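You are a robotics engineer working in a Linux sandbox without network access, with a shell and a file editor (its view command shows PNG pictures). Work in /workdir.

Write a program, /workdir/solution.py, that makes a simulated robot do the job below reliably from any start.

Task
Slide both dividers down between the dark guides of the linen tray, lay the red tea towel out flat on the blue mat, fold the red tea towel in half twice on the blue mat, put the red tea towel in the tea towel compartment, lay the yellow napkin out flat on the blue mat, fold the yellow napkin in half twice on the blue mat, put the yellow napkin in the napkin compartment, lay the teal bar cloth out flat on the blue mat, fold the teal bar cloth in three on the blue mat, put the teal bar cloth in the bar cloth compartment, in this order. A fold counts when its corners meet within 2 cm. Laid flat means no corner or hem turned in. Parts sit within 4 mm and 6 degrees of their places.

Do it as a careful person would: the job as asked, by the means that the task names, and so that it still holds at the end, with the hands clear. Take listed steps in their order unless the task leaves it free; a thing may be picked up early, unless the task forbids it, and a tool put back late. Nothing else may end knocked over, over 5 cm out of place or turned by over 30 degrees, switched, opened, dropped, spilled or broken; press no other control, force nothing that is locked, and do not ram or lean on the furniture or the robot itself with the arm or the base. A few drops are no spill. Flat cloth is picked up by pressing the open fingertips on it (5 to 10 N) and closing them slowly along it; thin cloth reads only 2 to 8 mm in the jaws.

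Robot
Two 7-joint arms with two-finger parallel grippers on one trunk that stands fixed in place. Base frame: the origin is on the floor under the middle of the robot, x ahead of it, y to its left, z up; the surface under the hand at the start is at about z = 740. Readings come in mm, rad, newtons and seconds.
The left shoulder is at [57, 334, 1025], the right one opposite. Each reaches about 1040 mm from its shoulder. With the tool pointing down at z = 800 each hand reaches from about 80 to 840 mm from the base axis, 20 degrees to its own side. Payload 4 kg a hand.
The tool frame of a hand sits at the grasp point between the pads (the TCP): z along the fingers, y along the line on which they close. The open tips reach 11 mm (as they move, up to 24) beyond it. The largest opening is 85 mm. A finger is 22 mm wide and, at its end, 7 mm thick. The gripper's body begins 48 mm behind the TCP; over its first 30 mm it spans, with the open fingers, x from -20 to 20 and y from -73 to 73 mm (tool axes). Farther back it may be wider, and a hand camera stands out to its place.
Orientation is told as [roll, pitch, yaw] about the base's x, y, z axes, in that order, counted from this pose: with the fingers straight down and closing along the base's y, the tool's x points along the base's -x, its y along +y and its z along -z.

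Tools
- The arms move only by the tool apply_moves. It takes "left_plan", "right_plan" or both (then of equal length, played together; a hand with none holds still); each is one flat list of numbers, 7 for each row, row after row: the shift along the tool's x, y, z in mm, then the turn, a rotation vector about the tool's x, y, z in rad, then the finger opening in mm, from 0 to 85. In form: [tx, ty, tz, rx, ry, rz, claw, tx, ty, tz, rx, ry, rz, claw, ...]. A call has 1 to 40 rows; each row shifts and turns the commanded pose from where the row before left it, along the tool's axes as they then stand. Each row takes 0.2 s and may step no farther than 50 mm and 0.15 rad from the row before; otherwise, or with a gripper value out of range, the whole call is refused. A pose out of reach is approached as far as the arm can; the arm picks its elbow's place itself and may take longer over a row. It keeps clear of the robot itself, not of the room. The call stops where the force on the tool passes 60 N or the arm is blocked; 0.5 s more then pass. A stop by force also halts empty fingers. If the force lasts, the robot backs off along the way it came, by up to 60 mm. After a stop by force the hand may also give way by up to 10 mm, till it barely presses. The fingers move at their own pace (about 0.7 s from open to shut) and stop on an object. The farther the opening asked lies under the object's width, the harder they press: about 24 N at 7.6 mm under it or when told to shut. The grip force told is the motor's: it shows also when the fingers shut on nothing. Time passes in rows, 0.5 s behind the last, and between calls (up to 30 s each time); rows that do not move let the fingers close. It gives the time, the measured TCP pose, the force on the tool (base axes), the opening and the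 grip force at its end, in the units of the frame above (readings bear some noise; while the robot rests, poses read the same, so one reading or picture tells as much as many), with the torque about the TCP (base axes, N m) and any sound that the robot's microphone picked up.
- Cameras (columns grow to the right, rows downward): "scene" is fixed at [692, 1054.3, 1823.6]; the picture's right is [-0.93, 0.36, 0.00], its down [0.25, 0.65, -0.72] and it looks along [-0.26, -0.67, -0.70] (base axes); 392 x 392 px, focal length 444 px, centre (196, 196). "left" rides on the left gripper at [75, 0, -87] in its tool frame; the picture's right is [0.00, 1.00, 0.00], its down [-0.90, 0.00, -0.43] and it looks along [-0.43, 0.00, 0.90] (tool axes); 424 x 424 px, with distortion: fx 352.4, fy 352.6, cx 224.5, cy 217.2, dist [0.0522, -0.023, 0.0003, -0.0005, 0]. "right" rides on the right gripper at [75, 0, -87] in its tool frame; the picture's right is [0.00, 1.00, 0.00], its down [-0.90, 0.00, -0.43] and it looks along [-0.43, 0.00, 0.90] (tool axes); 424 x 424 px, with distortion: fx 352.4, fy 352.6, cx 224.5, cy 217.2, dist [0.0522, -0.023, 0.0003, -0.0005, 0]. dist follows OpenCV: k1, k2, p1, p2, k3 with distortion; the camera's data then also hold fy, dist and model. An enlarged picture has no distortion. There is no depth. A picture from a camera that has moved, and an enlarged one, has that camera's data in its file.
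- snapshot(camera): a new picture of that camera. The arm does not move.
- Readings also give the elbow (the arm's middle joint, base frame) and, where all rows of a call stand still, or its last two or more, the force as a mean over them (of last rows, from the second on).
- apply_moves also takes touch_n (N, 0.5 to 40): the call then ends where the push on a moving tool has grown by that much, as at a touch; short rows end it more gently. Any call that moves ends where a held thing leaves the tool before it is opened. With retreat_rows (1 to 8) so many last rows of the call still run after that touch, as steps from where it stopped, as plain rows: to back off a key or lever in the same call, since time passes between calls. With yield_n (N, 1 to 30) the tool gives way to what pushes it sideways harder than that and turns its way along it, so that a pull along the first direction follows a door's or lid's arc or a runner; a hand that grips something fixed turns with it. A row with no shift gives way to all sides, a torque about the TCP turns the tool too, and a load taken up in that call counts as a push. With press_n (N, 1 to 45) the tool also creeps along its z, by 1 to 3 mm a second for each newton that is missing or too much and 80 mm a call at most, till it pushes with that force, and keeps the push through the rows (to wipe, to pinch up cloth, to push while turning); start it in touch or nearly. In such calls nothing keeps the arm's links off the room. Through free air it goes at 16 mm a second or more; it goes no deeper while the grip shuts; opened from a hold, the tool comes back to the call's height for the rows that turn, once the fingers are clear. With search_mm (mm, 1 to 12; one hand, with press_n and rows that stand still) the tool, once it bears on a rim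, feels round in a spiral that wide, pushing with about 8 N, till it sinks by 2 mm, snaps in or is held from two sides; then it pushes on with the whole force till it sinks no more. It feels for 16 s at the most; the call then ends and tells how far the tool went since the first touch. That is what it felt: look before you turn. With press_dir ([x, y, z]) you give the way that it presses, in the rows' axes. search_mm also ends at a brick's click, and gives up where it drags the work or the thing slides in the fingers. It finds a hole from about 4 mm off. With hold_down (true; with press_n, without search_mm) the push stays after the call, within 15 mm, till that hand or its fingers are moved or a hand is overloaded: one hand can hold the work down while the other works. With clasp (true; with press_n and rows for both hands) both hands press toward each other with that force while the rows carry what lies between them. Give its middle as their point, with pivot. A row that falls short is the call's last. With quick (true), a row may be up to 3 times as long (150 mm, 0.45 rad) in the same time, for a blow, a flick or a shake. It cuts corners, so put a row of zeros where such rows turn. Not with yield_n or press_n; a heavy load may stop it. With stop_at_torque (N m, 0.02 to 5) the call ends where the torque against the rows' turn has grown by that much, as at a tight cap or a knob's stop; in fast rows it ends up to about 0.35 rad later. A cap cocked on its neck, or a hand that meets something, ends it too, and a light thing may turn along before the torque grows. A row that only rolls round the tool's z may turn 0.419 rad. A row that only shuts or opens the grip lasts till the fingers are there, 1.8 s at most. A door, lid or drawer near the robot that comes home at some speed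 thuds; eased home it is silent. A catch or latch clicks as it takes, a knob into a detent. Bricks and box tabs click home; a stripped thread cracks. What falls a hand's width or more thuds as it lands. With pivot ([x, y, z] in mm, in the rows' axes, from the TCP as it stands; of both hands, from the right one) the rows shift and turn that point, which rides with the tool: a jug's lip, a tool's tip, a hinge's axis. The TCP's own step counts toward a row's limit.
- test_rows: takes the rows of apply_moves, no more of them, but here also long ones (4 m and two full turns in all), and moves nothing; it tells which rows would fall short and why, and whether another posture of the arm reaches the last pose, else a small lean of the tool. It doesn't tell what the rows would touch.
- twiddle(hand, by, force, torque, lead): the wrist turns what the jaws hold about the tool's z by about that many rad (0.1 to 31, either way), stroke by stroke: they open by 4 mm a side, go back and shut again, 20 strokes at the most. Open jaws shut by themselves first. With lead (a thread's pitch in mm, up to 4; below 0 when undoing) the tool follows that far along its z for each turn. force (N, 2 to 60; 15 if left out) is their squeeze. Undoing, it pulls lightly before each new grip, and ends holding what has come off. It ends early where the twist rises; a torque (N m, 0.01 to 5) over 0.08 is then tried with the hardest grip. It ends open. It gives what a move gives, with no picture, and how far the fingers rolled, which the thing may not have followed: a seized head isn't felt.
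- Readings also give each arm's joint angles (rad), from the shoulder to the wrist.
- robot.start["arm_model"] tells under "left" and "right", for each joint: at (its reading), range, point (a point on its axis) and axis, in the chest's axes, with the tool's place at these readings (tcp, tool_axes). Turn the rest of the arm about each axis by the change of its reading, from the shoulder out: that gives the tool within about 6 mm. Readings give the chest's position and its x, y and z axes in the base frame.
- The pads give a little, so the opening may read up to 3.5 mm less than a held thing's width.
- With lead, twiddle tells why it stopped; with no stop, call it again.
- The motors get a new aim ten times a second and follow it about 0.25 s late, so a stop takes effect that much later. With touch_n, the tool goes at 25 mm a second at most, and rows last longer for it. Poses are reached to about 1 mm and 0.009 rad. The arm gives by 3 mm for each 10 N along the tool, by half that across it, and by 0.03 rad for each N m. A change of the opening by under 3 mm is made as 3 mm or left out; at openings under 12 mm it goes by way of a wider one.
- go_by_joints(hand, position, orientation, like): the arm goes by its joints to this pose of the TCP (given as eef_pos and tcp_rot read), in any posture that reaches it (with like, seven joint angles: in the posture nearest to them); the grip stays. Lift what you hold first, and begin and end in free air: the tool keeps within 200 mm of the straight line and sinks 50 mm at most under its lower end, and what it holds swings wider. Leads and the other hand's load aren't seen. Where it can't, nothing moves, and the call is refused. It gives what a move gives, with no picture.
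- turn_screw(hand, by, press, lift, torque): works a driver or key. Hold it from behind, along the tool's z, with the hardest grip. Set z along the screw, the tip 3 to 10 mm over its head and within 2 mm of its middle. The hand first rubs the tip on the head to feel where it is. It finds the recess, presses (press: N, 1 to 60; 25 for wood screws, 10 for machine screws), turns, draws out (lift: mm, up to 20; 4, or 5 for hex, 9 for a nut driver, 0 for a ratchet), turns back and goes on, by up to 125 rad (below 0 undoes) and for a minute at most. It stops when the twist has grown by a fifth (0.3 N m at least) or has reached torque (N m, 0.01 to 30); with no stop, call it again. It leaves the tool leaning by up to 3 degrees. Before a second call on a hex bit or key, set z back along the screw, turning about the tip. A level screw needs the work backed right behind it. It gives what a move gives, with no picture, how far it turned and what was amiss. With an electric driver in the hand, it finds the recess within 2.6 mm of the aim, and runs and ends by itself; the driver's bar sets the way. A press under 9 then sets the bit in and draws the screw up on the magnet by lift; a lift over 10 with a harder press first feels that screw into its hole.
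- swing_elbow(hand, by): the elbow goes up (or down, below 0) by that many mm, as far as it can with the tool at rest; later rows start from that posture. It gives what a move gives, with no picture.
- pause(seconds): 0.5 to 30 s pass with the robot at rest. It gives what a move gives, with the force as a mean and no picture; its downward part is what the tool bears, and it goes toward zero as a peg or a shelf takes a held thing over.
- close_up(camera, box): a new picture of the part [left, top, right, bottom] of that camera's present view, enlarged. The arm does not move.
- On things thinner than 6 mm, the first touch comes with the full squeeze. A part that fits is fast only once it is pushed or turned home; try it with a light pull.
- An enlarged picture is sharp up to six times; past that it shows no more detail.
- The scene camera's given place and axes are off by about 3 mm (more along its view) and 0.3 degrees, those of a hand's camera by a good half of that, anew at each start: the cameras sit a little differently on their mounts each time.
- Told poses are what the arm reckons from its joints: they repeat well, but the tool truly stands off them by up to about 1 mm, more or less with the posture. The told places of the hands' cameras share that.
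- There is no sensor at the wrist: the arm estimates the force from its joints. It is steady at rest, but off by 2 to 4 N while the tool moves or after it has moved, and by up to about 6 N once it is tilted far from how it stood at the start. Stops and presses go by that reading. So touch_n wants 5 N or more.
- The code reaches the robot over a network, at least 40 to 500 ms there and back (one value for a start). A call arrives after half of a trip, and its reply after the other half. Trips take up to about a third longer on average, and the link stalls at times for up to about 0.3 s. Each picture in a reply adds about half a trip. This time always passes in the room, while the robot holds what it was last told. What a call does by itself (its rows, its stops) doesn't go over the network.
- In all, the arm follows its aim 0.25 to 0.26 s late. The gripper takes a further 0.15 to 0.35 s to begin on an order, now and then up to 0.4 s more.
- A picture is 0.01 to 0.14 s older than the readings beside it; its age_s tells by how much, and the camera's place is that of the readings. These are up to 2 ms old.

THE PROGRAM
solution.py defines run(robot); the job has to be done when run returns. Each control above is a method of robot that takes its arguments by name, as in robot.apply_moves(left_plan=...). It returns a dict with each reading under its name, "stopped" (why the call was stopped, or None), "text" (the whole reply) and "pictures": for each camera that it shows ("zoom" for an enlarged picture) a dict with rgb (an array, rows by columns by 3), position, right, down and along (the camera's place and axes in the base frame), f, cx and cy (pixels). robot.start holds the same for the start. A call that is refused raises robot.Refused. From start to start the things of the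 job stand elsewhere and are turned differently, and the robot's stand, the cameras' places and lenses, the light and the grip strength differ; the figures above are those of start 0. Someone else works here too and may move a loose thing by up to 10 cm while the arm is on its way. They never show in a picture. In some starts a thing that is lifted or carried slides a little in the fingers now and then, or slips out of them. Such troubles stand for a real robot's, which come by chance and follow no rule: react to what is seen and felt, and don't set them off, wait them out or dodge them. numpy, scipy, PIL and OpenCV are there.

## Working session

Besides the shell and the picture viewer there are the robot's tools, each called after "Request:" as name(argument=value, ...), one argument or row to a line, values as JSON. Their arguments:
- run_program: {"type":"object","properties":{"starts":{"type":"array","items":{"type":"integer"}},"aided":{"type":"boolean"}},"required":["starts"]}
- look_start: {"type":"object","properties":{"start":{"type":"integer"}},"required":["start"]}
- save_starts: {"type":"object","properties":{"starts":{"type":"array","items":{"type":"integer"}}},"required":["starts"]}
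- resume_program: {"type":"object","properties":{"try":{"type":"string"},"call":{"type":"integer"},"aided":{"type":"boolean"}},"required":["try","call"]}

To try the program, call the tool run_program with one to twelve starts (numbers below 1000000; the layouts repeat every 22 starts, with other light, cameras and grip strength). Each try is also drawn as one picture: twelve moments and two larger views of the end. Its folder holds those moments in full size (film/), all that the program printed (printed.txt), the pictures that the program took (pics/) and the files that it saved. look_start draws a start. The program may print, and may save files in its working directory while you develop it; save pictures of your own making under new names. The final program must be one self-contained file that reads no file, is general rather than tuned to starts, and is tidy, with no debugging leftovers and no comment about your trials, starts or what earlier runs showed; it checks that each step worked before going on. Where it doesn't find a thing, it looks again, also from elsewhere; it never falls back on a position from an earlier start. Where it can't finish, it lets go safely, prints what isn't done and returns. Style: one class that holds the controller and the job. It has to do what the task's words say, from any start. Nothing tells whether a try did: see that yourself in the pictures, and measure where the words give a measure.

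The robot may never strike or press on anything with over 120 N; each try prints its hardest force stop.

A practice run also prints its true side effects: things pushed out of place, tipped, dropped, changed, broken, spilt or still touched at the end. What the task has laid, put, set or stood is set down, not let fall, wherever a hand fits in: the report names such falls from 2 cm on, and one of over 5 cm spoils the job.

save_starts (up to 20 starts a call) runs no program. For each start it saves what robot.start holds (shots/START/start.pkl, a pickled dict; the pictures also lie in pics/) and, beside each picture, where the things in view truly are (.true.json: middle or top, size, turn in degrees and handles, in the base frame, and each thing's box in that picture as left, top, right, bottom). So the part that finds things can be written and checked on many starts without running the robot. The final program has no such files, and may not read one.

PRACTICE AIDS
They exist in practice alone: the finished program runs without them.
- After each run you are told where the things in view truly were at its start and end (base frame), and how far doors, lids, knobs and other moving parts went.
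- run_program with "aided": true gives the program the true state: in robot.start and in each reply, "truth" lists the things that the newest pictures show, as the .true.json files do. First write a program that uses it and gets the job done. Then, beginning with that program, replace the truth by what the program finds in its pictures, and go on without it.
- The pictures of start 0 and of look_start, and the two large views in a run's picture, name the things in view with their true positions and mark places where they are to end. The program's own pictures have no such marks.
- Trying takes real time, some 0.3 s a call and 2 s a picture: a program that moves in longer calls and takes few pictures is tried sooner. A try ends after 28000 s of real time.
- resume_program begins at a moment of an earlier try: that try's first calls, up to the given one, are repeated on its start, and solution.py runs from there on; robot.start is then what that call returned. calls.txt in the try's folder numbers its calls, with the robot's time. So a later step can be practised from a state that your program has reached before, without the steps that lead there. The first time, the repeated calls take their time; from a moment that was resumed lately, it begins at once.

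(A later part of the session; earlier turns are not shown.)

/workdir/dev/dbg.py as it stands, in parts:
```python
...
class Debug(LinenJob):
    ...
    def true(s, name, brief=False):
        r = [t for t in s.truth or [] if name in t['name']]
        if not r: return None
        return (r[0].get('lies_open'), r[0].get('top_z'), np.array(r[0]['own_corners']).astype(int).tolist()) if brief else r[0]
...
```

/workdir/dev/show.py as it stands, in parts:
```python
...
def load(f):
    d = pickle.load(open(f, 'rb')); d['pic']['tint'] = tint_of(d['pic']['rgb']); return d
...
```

View /workdir/start0/pics/000_scene.png

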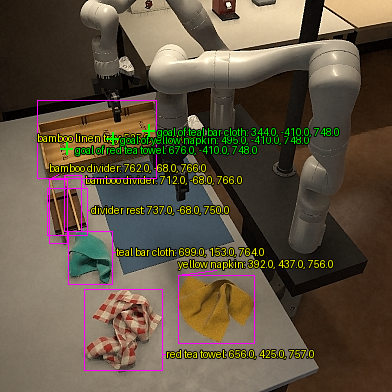

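```bash
cd /workdir && python3 dev/show.py 4 1.3 runs/007_start{0,1,10}/look*.pkl && cut -c1-230 runs/007_start1/log.txt | head -120
```

```text
[  1    13    9]     . go_by 0  l[ 400  400 1082] w85.0 F[-0.6  0.   0.6]
[  2    25   18]     . go_by 0  r[ 400 -400 1082] w85.0 F[ 0.2  0.2 -1.3]
[  2    25   18] > find_mat
[  6    29   23]     . apply 9  l[620 176 872] w85.0 F[-1.  -0.4 -0.1] r[ 621 -254  874] w85.0 F[ 1.   1.  -0.8]
[  9    34   27]     . apply 13  l[ 530   91 1051] w85.0 F[1.1 1.6 0.6] r[ 530 -168 1050] w85.0 F[ 1.3  0.9 -0.8]
[ 12    38   32]     . apply 13  l[380 186 871] w85.0 F[1.  0.2 0.9] r[ 379 -264  872] w85.0 F[ 1.5  0.2 -0.8]
[ 15    45   38]     . apply 25  l[ 450  132 1052] w85.0 F[-0.7  0.7  0.7] r[ 450 -209 1052] w85.0 F[ 1.5  0.6 -0.9]
[ 17    45   40] MAT [489.43 -39.82] -0.0012866623287005837 738.9053141132947 {'left': array([-0.31, -1.31, -2.31, -0.29, -1.88, -0.28]), 'right': array([ 0.1 , -1.36,  0.22,  4.51,  0.6 , -2.25])} [490. -40. 742.]
[ 17    45   40] > spread yellow 4
[ 17    45   40] > fetch yellow
[ 17    45   40] > find_cloth yellow
[ 18    45   41] < find_cloth [443.45 338.62]
[ 19    48   43]     . apply 7  r[ 400 -441 1079] w85.0 F[ 1.1  0.  -1.1]
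[ 20    51   45]     . apply 6  l[ 444  358 1109] w85.0 F[-0.4  0.2  1.2]
[ 21    51   46] > drag_out left [447.41 242.9  762.91   2.67  -0.     0.  ] yellow
[ 21    51   46] > pinch {left: [447.41 242.9  762.91   2.67  -0.     0.  ]}
[ 22    57   51]     . apply 21  l[448 245 823] w30.0 F[-0.6  0.3  0.8]
[ 23    58   53]     . apply 2  l[447 243 769] w30.0 F[-0.2 -0.9 -0.1]
[ 24    60   60]     . apply 2 {'press_n': 8} l[448 243 766] w1.6 F[-0.9  0.8  8.8]
[ 25    61   64]     . apply 1  l[447 244 802] w1.6 F[ 0.6 -0.5  0. ]
[ 25    61   64] < pinch True
[ 26    63   75]     . apply 9  l[ 488  161 1118] w1.6 F[ 0.2  0.3 -0.2]
[ 27    67   88]     . apply 13  l[ 493 -187  772] w1.6 F[0.1 1.2 1.3]
[ 28    68   93]     . apply 1  l[ 492 -187  772] w35.5 F[0.3 1.1 1.5]
[ 29    69   95]     . apply 2  l[ 492 -186  842] w35.5 F[ 0.6  0.3 -0.4]
[ 29    69   95] < drag_out True
[ 29    69   95] > look_at_mat yellow
[ 30    74   99]     . apply 14  l[ 490   55 1109] w84.6 F[ 0.1 -0.9 -0.2] r[ 489 -135 1108] w85.0 F[ 0.1 -0.3 -1.1]
[ 32    74  100]   T (0.39, 774.0, [[433, 140, 743], [530, -49, 743], [469, -180, 743], [501, 53, 743]])
[ 32    74  100] < look_at_mat <shape area 28998 whole True mid [488. -12.]>
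[ 32    74  100] > is_flat <shape area 28998 whole True mid [488. -12.]> yellow
[ 32    74  100] < is_flat False
[ 32    74  100] > open_further <shape area 28998 whole True mid [488. -12.]> yellow
[ 32    74  100] > lay_by_two yellow {left: [434.44 123.74 762.91   4.95  -0.     0.  ], right: [ 505.23 -170.68  762.91   -4.48    0.     -0.  ]} {left: 4.71, right: -4.71} [487.63 -12.2 ] False
[ 32    74  100] > pinch {left: [434.44 123.74 762.91   4.95  -0.     0.  ], right: [ 505.23 -170.68  762.91   -4.48    0.     -0.  ]}
[ 33    77  102]     . apply 8  l[434 124 823] w30.0 F[ 0.3 -0.1  1.1] r[ 506 -170  824] w29.6 F[0.5 1.1 0. ]
[ 34    78  105]     . apply 2  l[434 124 770] w30.0 F[-0.7  0.2  1. ] r[ 505 -170  770] w29.6 F[ 1.7 -0.4 -0.9]
[ 35    80  112]     . apply 2 {'press_n': 8} l[435 124 768] w1.6 F[-1.2  0.2  8.2] r[ 506 -170  768] w8.6 F[0.2 0.1 7.8]
[ 36    81  117]     . apply 1  l[435 124 805] w1.6 F[1.1 0.5 0.6] r[ 505 -171  804] w8.2 F[ 0.4 -0.8 -1.3]
[ 36    81  117] < pinch True
[ 37    84  129]     . apply 11  l[ 638  149 1016] w1.6 F[-0.5  1.2  1.6] r[ 636 -147 1017] w8.2 F[ 0.8 -0.4 -1.7]
[ 37    84  129] > stretch 356.48
[ 38    86  138]     . apply 7 {'touch_n': 5} l[ 637  179 1017] w1.6 F[ 0.1 -0.6  0.9] r[ 636 -177 1017] w8.2 F[ 0.6 -0.2 -2.3]
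[ 39    87  142]     . apply 1  l[ 637  177 1016] w1.6 F[-0.5  0.2  0.1] r[ 636 -176 1017] w8.2 F[ 0.7 -0.1 -1.7]
[ 40    90  155]     . apply 11  l[381 176 769] w1.6 F[ 1.2 -0.6  2.7] r[ 381 -176  768] w8.2 F[1.3 0.1 2.1]
[ 41    91  160]     . apply 1  l[381 176 768] w36.7 F[ 0.4 -0.5  2. ] r[ 381 -176  767] w35.9 F[0.9 0.  0.4]
[ 42    92  163]     . apply 2  l[381 176 838] w36.7 F[ 0.  -0.9  0.1] r[ 381 -176  837] w35.9 F[-0.3  0.3  0.8]
[ 42    92  163] < lay_by_two True
[ 42    92  163] < open_further True
[ 42    92  163] > look_at_mat yellow
[ 43    96  166]     . apply 8  l[ 490   55 1108] w85.0 F[-0.6  0.1 -1. ] r[ 490 -136 1108] w85.0 F[ 1.2 -0.1 -1.6]
[ 45    96  168]   T (0.51, 761.0, [[386, 184, 747], [528, -9, 743], [390, -165, 743], [543, -33, 759]])
[ 45    96  168] < look_at_mat <shape area 38862 whole True mid [436.  -9.]>
[ 45    96  168] > is_flat <shape area 38862 whole True mid [436.  -9.]> yellow
[ 45    96  168] < is_flat False
[ 45    96  168] > open_further <shape area 38862 whole True mid [436.  -9.]> yellow
[ 45    96  168] > lay_by_two yellow {left: [386.56 156.62 762.91   4.72  -0.     0.  ], right: [ 387.83 -142.03  762.91   -4.71    0.     -0.  ]} {left: 4.71, right: -4.71} [435.63  -8.63] False
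[ 45    96  168] > pinch {left: [386.56 156.62 762.91   4.72  -0.     0.  ], right: [ 387.83 -142.03  762.91   -4.71    0.     -0.  ]}
[ 46    99  171]     . apply 9  l[387 157 823] w30.4 F[-0.1  0.1  1.4] r[ 388 -141  823] w30.4 F[ 0.3  0.8 -0.9]
[ 47   100  174]     . apply 2  l[387 157 770] w30.4 F[ 0.1 -0.2  1. ] r[ 388 -143  770] w30.4 F[ 0.3 -0.6 -0.7]
[ 48   102  181]     . apply 2 {'press_n': 8} l[387 157 768] w2.3 F[-1.   1.   7.7] r[ 389 -142  767] w2.7 F[ 0.  -2.   9.1]
[ 49   103  186]     . apply 1  l[386 157 805] w2.3 F[0.5 0.3 1.2] r[ 388 -143  804] w2.3 F[ 0.2 -0.4 -0.2]
[ 49   103  186] < pinch True
[ 50   106  198]     . apply 11  l[ 636  145 1019] w2.3 F[-1.5  1.6  0.6] r[ 636 -145 1018] w2.3 F[ 1.2 -0.3 -0.3]
[ 50   106  198] > stretch 356.48
[ 51   108  204]     . apply 7 {'touch_n': 5} l[ 636  163 1018] w2.3 F[ 1.2 -2.3 -0.3] r[ 636 -165 1017] w2.3 F[-0.1  2.2 -1.5] stopped in row 6 (left hand): the force on the tool changed by as much as was asked; the commanded pos
[ 52   109  210]     . apply 3 {'touch_n': 5} l[ 636  170 1019] w2.3 F[-0.1 -4.6 -0.1] r[ 636 -170 1018] w2.3 F[ 1.4  5.3 -1. ] stopped in row 3 (right hand): the force on the tool changed by as much as was asked; the commanded po
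[ 53   110  213]     . apply 1  l[ 637  168 1019] w2.3 F[-0.2 -2.6  0.3] r[ 636 -168 1018] w2.3 F[ 1.   4.1 -1.3]
[ 54   113  226]     . apply 11  l[381 167 769] w2.3 F[ 0.3 -3.2  1.9] r[ 382 -170  769] w2.3 F[0.6 4.1 0.9]
[ 55   115  232]     . apply 1  l[381 168 770] w36.3 F[-0.7  0.8  0.8] r[ 382 -170  769] w36.3 F[ 0.3 -0.3  0.3]
[ 56   116  235]     . apply 2  l[380 169 838] w36.3 F[ 1.5  0.9 -0.3] r[ 381 -170  838] w36.3 F[ 0.7  0.9 -2.7]
[ 56   116  235] < lay_by_two True
[ 56   116  235] < open_further True
[ 56   116  235] > look_at_mat yellow
[ 57   119  237]     . apply 8  l[ 491   55 1109] w85.0 F[ 0.2  1.1 -1.4] r[ 490 -136 1108] w84.6 F[ 1.3  0.6 -1.2]
[ 59   119  239]   T (0.48, 766.0, [[372, 188, 760], [546, 13, 743], [385, -164, 743], [514, -25, 751]])
[ 59   119  239] < look_at_mat <shape area 36484 whole True mid [425.  -6.]>
[ 59   119  239] > is_flat <shape area 36484 whole True mid [425.  -6.]> yellow
[ 59   119  239] < is_flat False
[ 59   119  239] > open_further <shape area 36484 whole True mid [425.  -6.]> yellow
[ 59   119  239] > lay_by_two yellow {left: [526.74  11.78 762.91   4.04   0.     0.  ], right: [ 392.53 -158.15  762.91   -5.38   -0.     -0.  ]} {left: 4.71, right: -4.71} [424.92  -5.55] False
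[ 59   119  239] > pinch {left: [526.74  11.78 762.91   4.04   0.     0.  ], right: [ 392.53 -158.15  762.91   -5.38   -0.     -0.  ]}
[ 60   123  242]     . apply 11  l[527  10 823] w30.0 F[ 0.9  0.9 -0.4] r[ 392 -157  823] w29.6 F[-0.7  0.5 -1.8]
[ 61   124  244]     . apply 2  l[526  12 770] w30.0 F[0.3 0.4 1.1] r[ 392 -158  770] w29.6 F[ 0.6 -1.6  0.1]
[ 62   127  253]     . apply 2 {'press_n': 8} l[527  11 767] w2.0 F[-0.9  1.8  7.3] r[ 394 -158  769] w8.2 F[ 1.  -0.2  8.3]
[ 63   128  256]     . apply 1  l[526  13 802] w2.0 F[ 0.8 -0.6  0. ] r[ 394 -158  805] w7.4 F[ 1.  -0.6 -1.1]
[ 63   128  256] < pinch True
[ 64   131  266]     . apply 11  l[ 342  105 1018] w2.0 F[ 0.   0.2 -0.4] r[ 342 -103 1017] w2.3 F[ 0.6 -0.2 -0.3]
[ 64   131  266] > stretch 356.48
[ 65   133  271]     . apply 15 {'touch_n': 5} l[ 342  123 1018] w2.0 F[ 0.  -1.7  0.2] r[ 343 -122 1018] w2.3 F[ 0.1  3.  -2.7] stopped in row 6 (right hand): the force on the tool changed by as much as was asked; the commanded p
[ 66   134  277]     . apply 12 {'touch_n': 5} l[ 343  124 1018] w2.0 F[ 0.5 -4.4 -0.2] r[ 342 -123 1018] w2.3 F[ 0.1  5.5 -1.9] stopped in row 3 (left hand): the force on the tool changed by as much as was asked; the commanded po
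[ 67   135  280]     . apply 1  l[ 342  122 1018] w2.0 F[-0.1 -1.1 -0.4] r[ 343 -121 1017] w2.3 F[ 0.4  1.9 -2.1]
[ 68   138  290]     . apply 11  l[598 122 768] w2.0 F[ 0.6 -0.9  1.1] r[ 600 -120  773] w2.7 F[0.  0.7 5.9]
[ 69   141  298]     . apply 1  l[598 122 768] w35.9 F[ 0.8 -0.5  1. ] r[ 601 -120  774] w35.5 F[ 0.3  0.1 -0.9]
[ 70   142  300]     . apply 2  l[598 122 837] w35.9 F[-0.6  0.5  0.7] r[ 598 -121  839] w35.5 F[ 1.5  0.1 -0.3]
[ 70   142  300] < lay_by_two True
[ 70   142  300] < open_further True
[ 70   142  300] > look_at_mat yellow
[ 71   146  302]     . apply 8  l[ 488   55 1108] w84.6 F[ 1.3  0.1 -0.2] r[ 489 -135 1109] w85.0 F[ 0.5  0.6 -0.5]
[ 73   146  304]   T (0.87, 760.0, [[354, 128, 751], [608, 134, 743], [611, -111, 743], [370, -140, 743]])
[ 73   146  304] < look_at_mat <shape area 67064 whole True mid [488.  -5.]>
[ 73   146  304] > is_flat <shape area 67064 whole True mid [488.  -5.]> yellow
[ 73   146  304] < is_flat False
[ 73   146  304] > open_further <shape area 67064 whole True mid [488.  -5.]> yellow
[ 73   146  304] > lay_by_two yellow {left: [ 382.87 -125.69  762.91    3.15   -0.     -0.  ], right: [ 597.99 -123.78  762.91   -3.13    0.      0.  ]} {left: 1.57, right: -4.71} [488.44  -4.66] False
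[ 73   146  304] > pinch {left: [ 382.87 -125.69  762.91    3.15   -0.     -0.  ], right: [ 597.99 -123.78  762.91   -3.13    0.      0.  ]}
[ 74   151  308]     . apply 18  l[ 383 -126  824] w30.4 F[-0.8  0.2  1.7] r[ 597 -123  823] w30.4 F[ 0.4 -0.6 -0.1]
[ 75   152  310]     . apply 2  l[ 382 -126  770] w30.4 F[-0.7 -0.2  1.1] r[ 598 -125  770] w30.4 F[ 0.3 -0.7  0.1]
[ 76   154  316]     . apply 2 {'press_n': 8} l[ 382 -126  767] w2.0 F[-1.5  1.6  8. ] r[ 599 -124  767] w2.0 F[-1.2 -1.3  9.1]
[ 77   156  321]     . apply 1  l[ 383 -126  805] w2.0 F[-0.8  0.7  0.8] r[ 598 -124  802] w2.0 F[ 0.1  0.5 -1.3]
[ 77   156  321] < pinch True
[ 78   160  337]     . apply 19  l[ 636  105 1017] w2.0 F[0.  0.8 1. ] r[ 635 -102 1018] w2.0 F[ 0.6  0.5 -0.1]
[ 78   160  337] > stretch 356.48
[ 79   162  343]     . apply 15 {'touch_n': 5} l[ 635  117 1018] w2.0 F[-1.  -1.9  0.8] r[ 635 -114 1018] w2.0 F[0.8 1.1 0.2] stopped in row 5 (left hand): the force on the tool changed by as much as was asked; the commanded pose 
[ 80   163  347]     . apply 13 {'touch_n': 5} l[ 634  117 1018] w2.0 F[-0.5 -3.4  1.1] r[ 635 -115 1018] w2.0 F[ 0.7  2.7 -0.2] stopped in row 3 (left hand): the force on the tool changed by as much as was asked; the commanded po
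[ 81   165  351]     . apply 13 {'touch_n': 5} l[ 634  117 1017] w2.0 F[-0.8 -2.3 -0.7] r[ 635 -115 1018] w2.0 F[1.1 3.  0.5] stopped in row 3 (right hand): the force on the tool changed by as much as was asked; the commanded pose
[ 82   166  355]     . apply 13 {'touch_n': 5} l[ 634  117 1017] w2.0 F[-1.1 -2.6  0. ] r[ 634 -115 1017] w2.0 F[ 0.6  2.8 -0.7] stopped in row 3 (left hand): the force on the tool changed by as much as was asked; the commanded po
[ 83   167  357]     . apply 1  l[ 636  116 1017] w2.0 F[-0.8 -1.2  0.2] r[ 635 -114 1017] w2.0 F[0.7 0.7 0.3]
[ 84   171  370]     . apply 11  l[380 114 767] w2.0 F[ 0.  -0.1  2.5] r[ 380 -115  770] w2.0 F[ 0.9  0.7 -1. ]
[ 85   172  374]     . apply 1  l[380 114 766] w35.9 F[-0.3 -0.3  0.7] r[ 380 -115  770] w35.9 F[ 0.9  0.9 -0.8]
```

View /workdir/dev/v.png

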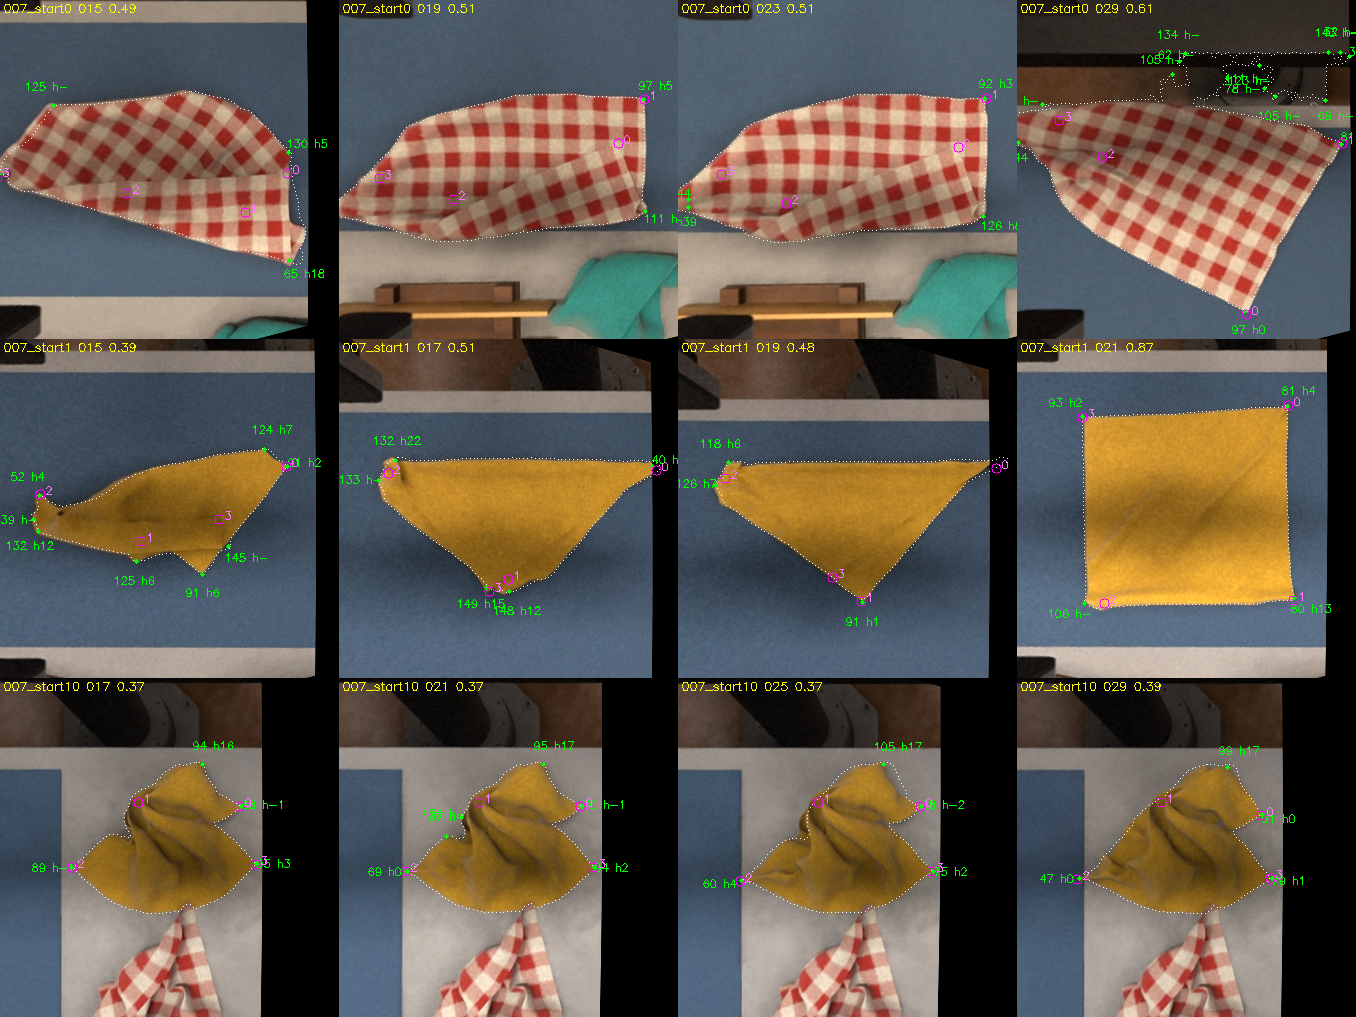

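```bash
cd /workdir && grep -h "press_n" -A1 runs/007_start{0,6,10,17,2}/log.txt | grep -v '^--' | cut -c1-150 | head -70; echo; sed -n '/lay_by_two/,$p' runs/007_start0/log.txt | cut -c1-200 | grep -v "is_flat\|look_at" | tail -32
```

```text
[ 24    59   74]     . apply 2 {'press_n': 8} l[571 425 767] w4.2 F[-0.1  1.6  8.1]
[ 25    60   79]     . apply 1  l[569 425 801] w3.0 F[-1.5  2.2 -2.2]
[ 35    84  138]     . apply 2 {'press_n': 8} l[557 189 770] w9.9 F[-2.3  1.2  8.3] r[384 -99 769] w3.4 F[-0.3  0.8  8.8]
[ 36    85  141]     . apply 1  l[556 189 804] w9.5 F[-1.4  1.4 -0.5] r[ 383 -100  805] w3.0 F[-0.6  1.5 -1.3]
[ 52   117  223]     . apply 2 {'press_n': 8} l[459 170 768] w0.8 F[-2.1  2.   8. ] r[ 589 -205  768] w6.5 F[-0.5 -0.2  7.7]
[ 53   118  226]     . apply 1  l[458 172 804] w0.0 F[-1.2  0.2 -1.4] r[ 586 -206  802] w2.7 F[-0.2 -0.4 -1.3] stopped in row 1 (left hand): the held 
[ 64   136  261]     . apply 2 {'press_n': 8} l[460 166 768] w3.0 F[1.2 3.6 8.3] r[ 581 -189  769] w10.6 F[0.2 0.2 7.9]
[ 65   137  265]     . apply 1  l[458 167 803] w2.7 F[-0.1  1.1 -2.2] r[ 580 -191  804] w5.7 F[-0.1  0.  -0.1]
[ 84   165  332]     . apply 2 {'press_n': 8} l[483  93 768] w1.9 F[-2.6  2.2  8.2] r[ 266 -225  774] w0.0 F[1.2 0.2 1.2]
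[ 85   166  335]     . apply 1  l[483  93 804] w1.9 F[-0.6  0.6 -1.6] r[ 267 -225  815] w0.0 F[-0.4  1.  -1.4]
[ 24    40   45]     . apply 2 {'press_n': 8} l[546 638 766] w0.0 F[0.6 0.2 2.3]
[ 25    41   47]     . apply 1  l[546 639 807] w0.0 F[ 0.7 -0.1  1.7]
[ 37    61   72]     . apply 2 {'press_n': 8} l[542 642 766] w0.0 F[ 0.3 -1.4  4.6]
[ 38    62   75]     . apply 1  l[542 642 805] w0.0 F[1.9 0.2 1.1]
[ 50    83   97]     . apply 2 {'press_n': 8} l[538 644 766] w0.0 F[-0.2  0.7  3.3]
[ 51    84  100]     . apply 1  l[538 644 805] w0.0 F[1.8 0.1 1.6]
[ 63   105  122]     . apply 2 {'press_n': 8} l[537 647 767] w0.0 F[1.4 1.4 2.8]
[ 64   107  126]     . apply 1  l[536 647 807] w0.0 F[0.2 0.4 0.7]
[ 76   130  149]     . apply 2 {'press_n': 8} l[534 648 766] w0.0 F[1.2 0.1 3.8]
[ 77   130  151]     . apply 1  l[533 648 805] w0.0 F[1.2 0.8 1.7]
[ 24    59   61]     . apply 2 {'press_n': 8} l[436 339 765] w1.2 F[-1.8  0.9  7.4]
[ 25    60   64]     . apply 1  l[436 339 802] w1.2 F[-2.2  0.1 -0.2]
[ 36    80   93]     . apply 2 {'press_n': 8} l[434 341 765] w0.0 F[-2.   0.6  7.7] r[439 136 765] w1.6 F[-0.7 -0.2  8.4]
[ 37    81   97]     . apply 1  l[434 340 803] w0.0 F[-2.1 -0.4 -0.6] r[439 134 799] w1.6 F[-0.9  0.5  0.6]
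[ 48   100  121]     . apply 2 {'press_n': 8} l[439 336 765] w0.0 F[-3.3  1.9  9.6] r[445 128 765] w2.0 F[-1.8 -1.4  8.8]
[ 49   101  123]     . apply 1  l[438 336 802] w0.0 F[-3.  -0.3  0. ] r[444 126 799] w2.0 F[-0.1  1.2 -1.5]
[ 60   119  152]     . apply 2 {'press_n': 8} l[360 321 765] w0.0 F[-3.2  0.1 10.2] r[452 121 765] w2.0 F[-0.2 -0.5  8.8]
[ 61   121  157]     . apply 1  l[360 321 802] w0.0 F[-0.8  0.3  0. ] r[451 120 797] w2.0 F[ 0.4 -0.1  0.1]
[ 72   140  185]     . apply 2 {'press_n': 8} l[365 318 766] w1.6 F[-1.5  2.3  7.6] r[450 115 765] w2.0 F[-1.3  0.5  7.4]
[ 73   142  191]     . apply 1  l[364 318 802] w1.6 F[-2.   0.9 -0.3] r[450 114 800] w2.0 F[ 0.2  1.7 -0.1]
[ 54   119  125]     . apply 2 {'press_n': 8} l[684 240 771] w3.0 F[0.8 0.  6.1]
[ 55   120  128]     . apply 1  l[682 240 804] w3.0 F[-0.5 -0.2 -0.7]
[ 65   141  166]     . apply 2 {'press_n': 8} l[419 158 770] w0.0 F[0.  0.4 7. ] r[ 481 -148  770] w0.0 F[-1.2  1.2  8.6]
[ 66   142  169]     . apply 1  l[418 159 806] w0.0 F[-1.7 -1.1 -1.2] r[ 480 -148  807] w0.0 F[ 0.3  0.8 -0.2] stopped in row 1 (right hand): the held

[ 72   150  311] < lay_by_two True
[ 72   150  311] < open_further True
[ 73   154  313]     . apply 9  l[ 439  104 1107] w84.7 F[-2.3  2.4 -1.1] r[ 440  -84 1107] w85.1 F[-0.3  0.2 -1.9]
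[ 76   156  317]     . apply 4  l[ 324  120 1107] w84.7 F[-1.5  0.4 -1.6] r[ 323  -71 1106] w85.1 F[ 2.  -0.2 -0.7]
[ 79   158  319]     . apply 2  l[ 309  113 1108] w84.7 F[2.  1.2 0.9] r[ 310  -76 1107] w85.1 F[ 1.1 -0.2 -0.2]
[ 81   158  321]   T (0.61, 782.0, [[502, 101, 743], [280, 226, 743], [299, -87, 743], [250, -143, 748]])
[ 81   158  321] > open_further <shape area 80449 whole False mid [314.  23.]> red
[ 81   158  321] > lay_by_two red {left: [482.38  93.27 760.99   4.11   0.     0.  ], right: [ 264.1  -226.62  760.99   -5.31   -0.     -0.  ]} {left: 4.71, right: -4.71} [314.32  22.99] False
[ 81   158  321] > pinch {left: [482.38  93.27 760.99   4.11   0.     0.  ], right: [ 264.1  -226.62  760.99   -5.31   -0.     -0.  ]}
[ 82   161  323]     . apply 10  l[482  94 820] w29.6 F[ 0.6  2.1 -0.1] r[ 264 -227  822] w30.4 F[ 0.3  0.2 -0.6]
[ 83   164  328]     . apply 2  l[482  93 768] w30.0 F[-0.4  0.9  1.2] r[ 267 -226  777] w30.4 F[-0.8 -0.6  0.5] right hand out of reach, approached as far as the arm can: row 2 (row 2: joint 4, 7 at 
[ 84   165  332]     . apply 2 {'press_n': 8} l[483  93 768] w1.9 F[-2.6  2.2  8.2] r[ 266 -225  774] w0.0 F[1.2 0.2 1.2]
[ 85   166  335]     . apply 1  l[483  93 804] w1.9 F[-0.6  0.6 -1.6] r[ 267 -225  815] w0.0 F[-0.4  1.  -1.4]
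[ 85   166  335] < pinch False
[ 86   167  337]     . apply 1  l[483  93 804] w36.5 F[-0.4  0.5 -2.1] r[ 267 -226  814] w36.1 F[-0.5  1.  -1.6]
[ 87   168  338]     . apply 2  l[481  93 874] w36.1 F[-1.8  0.5 -3.6] r[ 266 -226  884] w36.1 F[ 0.  -0.5 -1.4]
[ 87   168  338] < lay_by_two False
[ 87   168  338] < open_further False
[ 87   168  338] EXC Traceback (most recent call last):
  File "/workdir/dev/dbg.py", line 65, in guarded
    try: f()
         ~^^
  File "solution.py", line 8, in go
    c.spread(['red', 'yellow', 'teal'][start_number() % 3], 4)
    ~~~~~~~~^^^^^^^^^^^^^^^^^^^^^^^^^^^^^^^^^^^^^^^^^^^^^^^^^^
  File "/workdir/dev/dbg.py", line 44, in g
    try: r = f(*a, **k)
             ~^^^^^^^^^
  File "/workdir/dev/job.py", line 655, in spread
    raise Stuck(f"the {CLOTHS[colour]['name']} does not lie flat")
job.Stuck: the red tea towel does not lie flat
```

```bash
cd /workdir && python3 - <<'E'
import json,glob
for s in range(22):
    T=json.load(open(glob.glob(f'shots/{s}/pics/*scene*.true.json')[0]))
    T=T if isinstance(T,list) else T.get('things',T)
    if s==0:
        for t in T: print(t)
    o=[]
    for t in T:
        if 'divider' in t['name'] and 'rest' not in t['name'] and 'goal' not in t['name']: o.append((t.get('middle'),t.get('turn')))
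    tr=[t for t in T if 'linen tray' in t['name']]
    print(s,[ (t.get('middle'),t.get('turn')) for t in tr],o)
E
```

```text
{'name': 'bamboo divider', 'centre': [712.0, -68.0, 766.0], 'size': [277.0, 6.0, 40.0], 'yaw': -89.0, 'tilt': 0, 'foot_top_z': [746.0, 786.0], 'box': [64, 175, 81, 231]}
{'name': 'bamboo divider', 'centre': [762.0, -68.0, 766.0], 'size': [277.0, 6.0, 40.0], 'yaw': -89.0, 'tilt': 0, 'foot_top_z': [746.0, 786.0], 'box': [49, 179, 67, 243]}
{'name': 'red tea towel', 'centre': [656.0, 425.0, 757.0], 'corners': [[556.0, 426.0, 741.0], [667.0, 301.0, 742.0], [773.0, 451.0, 748.0], [672.0, 531.0, 753.0]], 'top_z': 793.0, 'own_corners': [[727.0, 494.0, 741.0], [773.0, 451.0, 748.0], [735.0, 358.0, 741.0], [574.0, 442.0, 745.0]], 'lies_open': 0.23, 'box': [84, 289, 162, 370]}
{'name': 'blue mat', 'top': [440.0, 10.0, 742.0], 'size': [480.0, 360.0], 'yaw': -90.0}
{'name': 'tea towel compartment', 'top': [676.0, -410.0, 748.0], 'size': [280.0, 175.0], 'yaw': -90.0}
{'name': 'yellow napkin', 'centre': [392.0, 437.0, 756.0], 'corners': [[302.0, 474.0, 741.0], [441.0, 320.0, 741.0], [503.0, 421.0, 744.0], [436.0, 550.0, 741.0]], 'top_z': 793.0, 'own_corners': [[359.0, 529.0, 741.0], [352.0, 403.0, 742.0], [441.0, 320.0, 741.0], [436.0, 550.0, 741.0]], 'lies_open': 0.37, 'box': [178, 275, 254, 343]}
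{'name': 'napkin compartment', 'top': [495.0, -410.0, 748.0], 'size': [280.0, 175.0], 'yaw': -90.0}
{'name': 'teal bar cloth', 'centre': [699.0, 153.0, 764.0], 'corners': [[648.0, 138.0, 764.0], [721.0, 74.0, 783.0], [770.0, 190.0, 745.0], [671.0, 265.0, 743.0]], 'top_z': 796.0, 'own_corners': [[766.0, 145.0, 744.0], [678.0, 99.0, 745.0], [760.0, 135.0, 763.0], [671.0, 265.0, 743.0]], 'lies_open': 0.26, 'box': [68, 231, 112, 284]}
{'name': 'bar cloth compartment', 'top': [344.0, -410.0, 748.0], 'size': [280.0, 115.0], 'yaw': -90.0}
{'name': 'bamboo linen tray', 'centre': [525.0, -410.0, 764.0], 'size': [296.0, 493.0, 48.0], 'yaw': -90.0, 'tilt': 0, 'foot_top_z': [740.0, 788.0], 'box': [37, 100, 156, 178]}
{'name': 'divider rest', 'centre': [737.0, -68.0, 750.0], 'size': [180.0, 100.0, 20.0], 'yaw': -89.0, 'tilt': 0, 'foot_top_z': [740.0, 760.0], 'box': [47, 188, 87, 235]}
0 [(None, None)] [(None, None), (None, None)]
1 [(None, None)] [(None, None), (None, None)]
2 [(None, None)] [(None, None), (None, None)]
3 [(None, None)] [(None, None), (None, None)]
4 [(None, None)] [(None, None), (None, None)]
5 [(None, None)] [(None, None), (None, None)]
6 [(None, None)] [(None, None), (None, None)]
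7 [(None, None)] [(None, None), (None, None)]
8 [(None, None)] [(None, None), (None, None)]
9 [(None, None)] [(None, None), (None, None)]
10 [(None, None)] [(None, None), (None, None)]
11 [(None, None)] [(None, None), (None, None)]
12 [(None, None)] [(None, None), (None, None)]
13 [(None, None)] [(None, None), (None, None)]
14 [(None, None)] [(None, None), (None, None)]
15 [] [(None, None), (None, None)]
16 [(None, None)] [(None, None), (None, None)]
17 [(None, None)] [(None, None), (None, None)]
18 [(None, None)] [(None, None), (None, None)]
19 [(None, None)] [(None, None), (None, None)]
20 [(None, None)] [(None, None), (None, None)]
21 [(None, None)] [(None, None), (None, None)]
```

```bash
cd /workdir && python3 - <<'E'
import json,glob,numpy as np
for s in range(22):
    T=[]
    for f in glob.glob(f'shots/{s}/pics/*.true.json'):
        t=json.load(open(f)); T+=t if isinstance(t,list) else t.get('things',t)
    g=lambda n:[t for t in T if n in t['name']]
    mat=g('blue mat'); rest=g('divider rest'); tr=g('linen tray')
    print(s,'mat',mat and mat[0]['top'],mat and mat[0]['yaw'],'tray',tr and tr[0]['centre'][:2],tr and tr[0]['yaw'],'rest',rest and rest[0]['centre'][:2],rest and rest[0]['yaw'], *[ (g(n) or [{}])[0].get('centre',[0,0])[:2] for n in ('red tea','yellow nap','teal bar')])
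E
sed -n '/\[ 6[0-9] /,/\[ 72/p' runs/007_start0/log.txt | cut -c1-260 | head -30
```

```text
0 mat [440.0, 10.0, 742.0] -90.0 tray [525.0, -410.0] -90.0 rest [737.0, -68.0] -89.0 [656.0, 425.0] [392.0, 437.0] [699.0, 153.0]
1 mat [490.0, -40.0, 742.0] -90.0 tray [575.0, -460.0] -90.0 rest [768.0, -119.0] -101.0 [656.0, 362.0] [430.0, 330.0] [764.0, 107.0]
2 mat [440.0, 10.0, 742.0] -90.0 tray [525.0, -410.0] -90.0 rest [734.0, -46.0] -65.0 [654.0, 419.0] [379.0, 402.0] [728.0, 152.0]
3 mat [440.0, -90.0, 742.0] -90.0 tray [525.0, -510.0] -90.0 rest [717.0, -172.0] -81.0 [682.0, 337.0] [405.0, 322.0] [761.0, 68.0]
4 mat [440.0, -90.0, 742.0] -90.0 tray [525.0, -510.0] -90.0 rest [723.0, -163.0] -109.0 [635.0, 327.0] [360.0, 354.0] [730.0, 55.0]
5 mat [440.0, -90.0, 742.0] -90.0 tray [525.0, -510.0] -90.0 rest [739.0, -146.0] -99.0 [634.0, 351.0] [363.0, 344.0] [735.0, 51.0]
6 mat [440.0, 210.0, 742.0] -90.0 tray [525.0, -210.0] -90.0 rest [] [] [673.0, 631.0] [354.0, 641.0] [753.0, 364.0]
7 mat [490.0, -40.0, 742.0] -90.0 tray [575.0, -460.0] -90.0 rest [744.0, -90.0] -89.0 [657.0, 391.0] [386.0, 358.0] [806.0, 103.0]
8 mat [440.0, -40.0, 742.0] -90.0 tray [525.0, -460.0] -90.0 rest [] [] [688.0, 349.0] [404.0, 351.0] [732.0, 127.0]
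9 mat [440.0, 10.0, 742.0] -90.0 tray [525.0, -410.0] -90.0 rest [691.0, -57.0] -90.0 [699.0, 417.0] [418.0, 394.0] [738.0, 157.0]
10 mat [490.0, -140.0, 742.0] -90.0 tray [575.0, -560.0] -90.0 rest [763.0, -247.0] -92.0 [638.0, 249.0] [391.0, 241.0] [782.0, 27.0]
11 mat [440.0, 10.0, 742.0] -90.0 tray [525.0, -410.0] -90.0 rest [700.0, -37.0] -95.0 [659.0, 399.0] [340.0, 385.0] [730.0, 153.0]
12 mat [440.0, 10.0, 742.0] -90.0 tray [525.0, -410.0] -90.0 rest [697.0, -78.0] -89.0 [633.0, 453.0] [364.0, 359.0] [695.0, 179.0]
13 mat [440.0, -90.0, 742.0] -90.0 tray [525.0, -510.0] -90.0 rest [749.0, -164.0] -80.0 [662.0, 315.0] [368.0, 321.0] [751.0, 57.0]
14 mat [440.0, -90.0, 742.0] -90.0 tray [525.0, -510.0] -90.0 rest [706.0, -199.0] -93.0 [643.0, 360.0] [377.0, 307.0] [701.0, 60.0]
15 mat [440.0, -90.0, 742.0] -90.0 tray [] [] rest [] [] [637.0, 341.0] [354.0, 323.0] [756.0, 66.0]
16 mat [440.0, 10.0, 742.0] -90.0 tray [525.0, -410.0] -90.0 rest [745.0, -74.0] -80.0 [630.0, 439.0] [354.0, 381.0] [737.0, 159.0]
17 mat [440.0, -90.0, 742.0] -90.0 tray [525.0, -510.0] -90.0 rest [] [] [695.0, 307.0] [428.0, 329.0] [732.0, 77.0]
18 mat [440.0, -90.0, 742.0] -90.0 tray [525.0, -510.0] -90.0 rest [730.0, -185.0] -90.0 [630.0, 338.0] [364.0, 275.0] [752.0, 65.0]
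19 mat [] [] tray [475.0, -410.0] -90.0 rest [677.0, -55.0] -97.0 [604.0, 455.0] [326.0, 436.0] [719.0, 178.0]
20 mat [440.0, 10.0, 742.0] -90.0 tray [525.0, -410.0] -90.0 rest [745.0, -43.0] -66.0 [632.0, 439.0] [354.0, 432.0] [711.0, 174.0]
21 mat [440.0, 10.0, 742.0] -90.0 tray [525.0, -410.0] -90.0 rest [748.0, -75.0] -110.0 [672.0, 401.0] [389.0, 370.0] [732.0, 177.0]
[ 61   126  238]   T (0.51, 782.0, [[508, 145, 745], [444, 181, 743], [580, -79, 743], [543, -163, 748]])
[ 61   126  238] < look_at_mat <shape area 60367 whole True mid [537.   1.]>
[ 61   126  238] > is_flat <shape area 60367 whole True mid [537.   1.]> red
[ 61   126  238] < is_flat False
[ 61   126  238] > open_further <shape area 60367 whole True mid [537.   1.]> red
[ 61   126  238] > lay_by_two red {left: [456.64 166.81 760.99   5.05  -0.     0.  ], right: [ 580.18 -189.81  760.99   -4.38    0.     -0.  ]} {left: 4.71, right: -4.71} [536.57   0.86] False
[ 61   126  238] > pinch {left: [456.64 166.81 760.99   5.05  -0.     0.  ], right: [ 580.18 -189.81  760.99   -4.38    0.     -0.  ]}
[ 62   129  240]     . apply 8  l[457 168 821] w29.6 F[-3.2  0.9 -0.1] r[ 580 -190  822] w30.4 F[1.7 1.1 1.3]
[ 63   130  243]     . apply 2  l[457 167 768] w29.6 F[ 0.7 -0.1 -0.9] r[ 580 -190  768] w30.4 F[-0.2  0.5  4.5]
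[ 64   136  261]     . apply 2 {'press_n': 8} l[460 166 768] w3.0 F[1.2 3.6 8.3] r[ 581 -189  769] w10.6 F[0.2 0.2 7.9]
[ 65   137  265]     . apply 1  l[458 167 803] w2.7 F[-0.1  1.1 -2.2] r[ 580 -191  804] w5.7 F[-0.1  0.  -0.1]
[ 65   137  265] < pinch True
[ 66   140  275]     . apply 10  l[ 588  184 1111] w2.7 F[-1.5  1.4 -1.6] r[ 589 -186 1111] w4.6 F[ 0.1 -0.2 -0.8]
[ 66   140  275] > stretch 426.17
[ 67   142  281]     . apply 6 {'touch_n': 5} l[ 588  208 1111] w2.7 F[-1.  -0.8 -0.8] r[ 588 -210 1111] w4.6 F[-0.2  2.4 -1.8] stopped in row 6 (left hand): the force on the tool changed by as much as was asked; the commanded pose now lies on the row's line, 
[ 68   143  284]     . apply 1 {'touch_n': 5} l[ 588  212 1110] w2.7 F[-0.4 -4.  -0.3] r[ 587 -213 1110] w4.6 F[-0.4  4.6 -0.7]
[ 69   143  287]     . apply 1  l[ 589  210 1111] w2.7 F[-2.4 -2.6 -0.5] r[ 588 -211 1110] w4.6 F[ 0.1  2.5 -0.3]
[ 70   147  301]     . apply 14  l[290 210 768] w2.7 F[-1.   0.5  0.8] r[ 293 -210  769] w4.6 F[3.  2.6 9.1]
[ 71   149  308]     . apply 1  l[289 210 767] w36.1 F[-1.9  1.  -0.4] r[ 292 -210  771] w36.5 F[ 1.2  0.  -0.1]
[ 72   150  311]     . apply 2  l[289 210 836] w36.1 F[-1.5  0.  -3.3] r[ 291 -211  835] w36.5 F[ 0.7  0.6 -1.1]
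```

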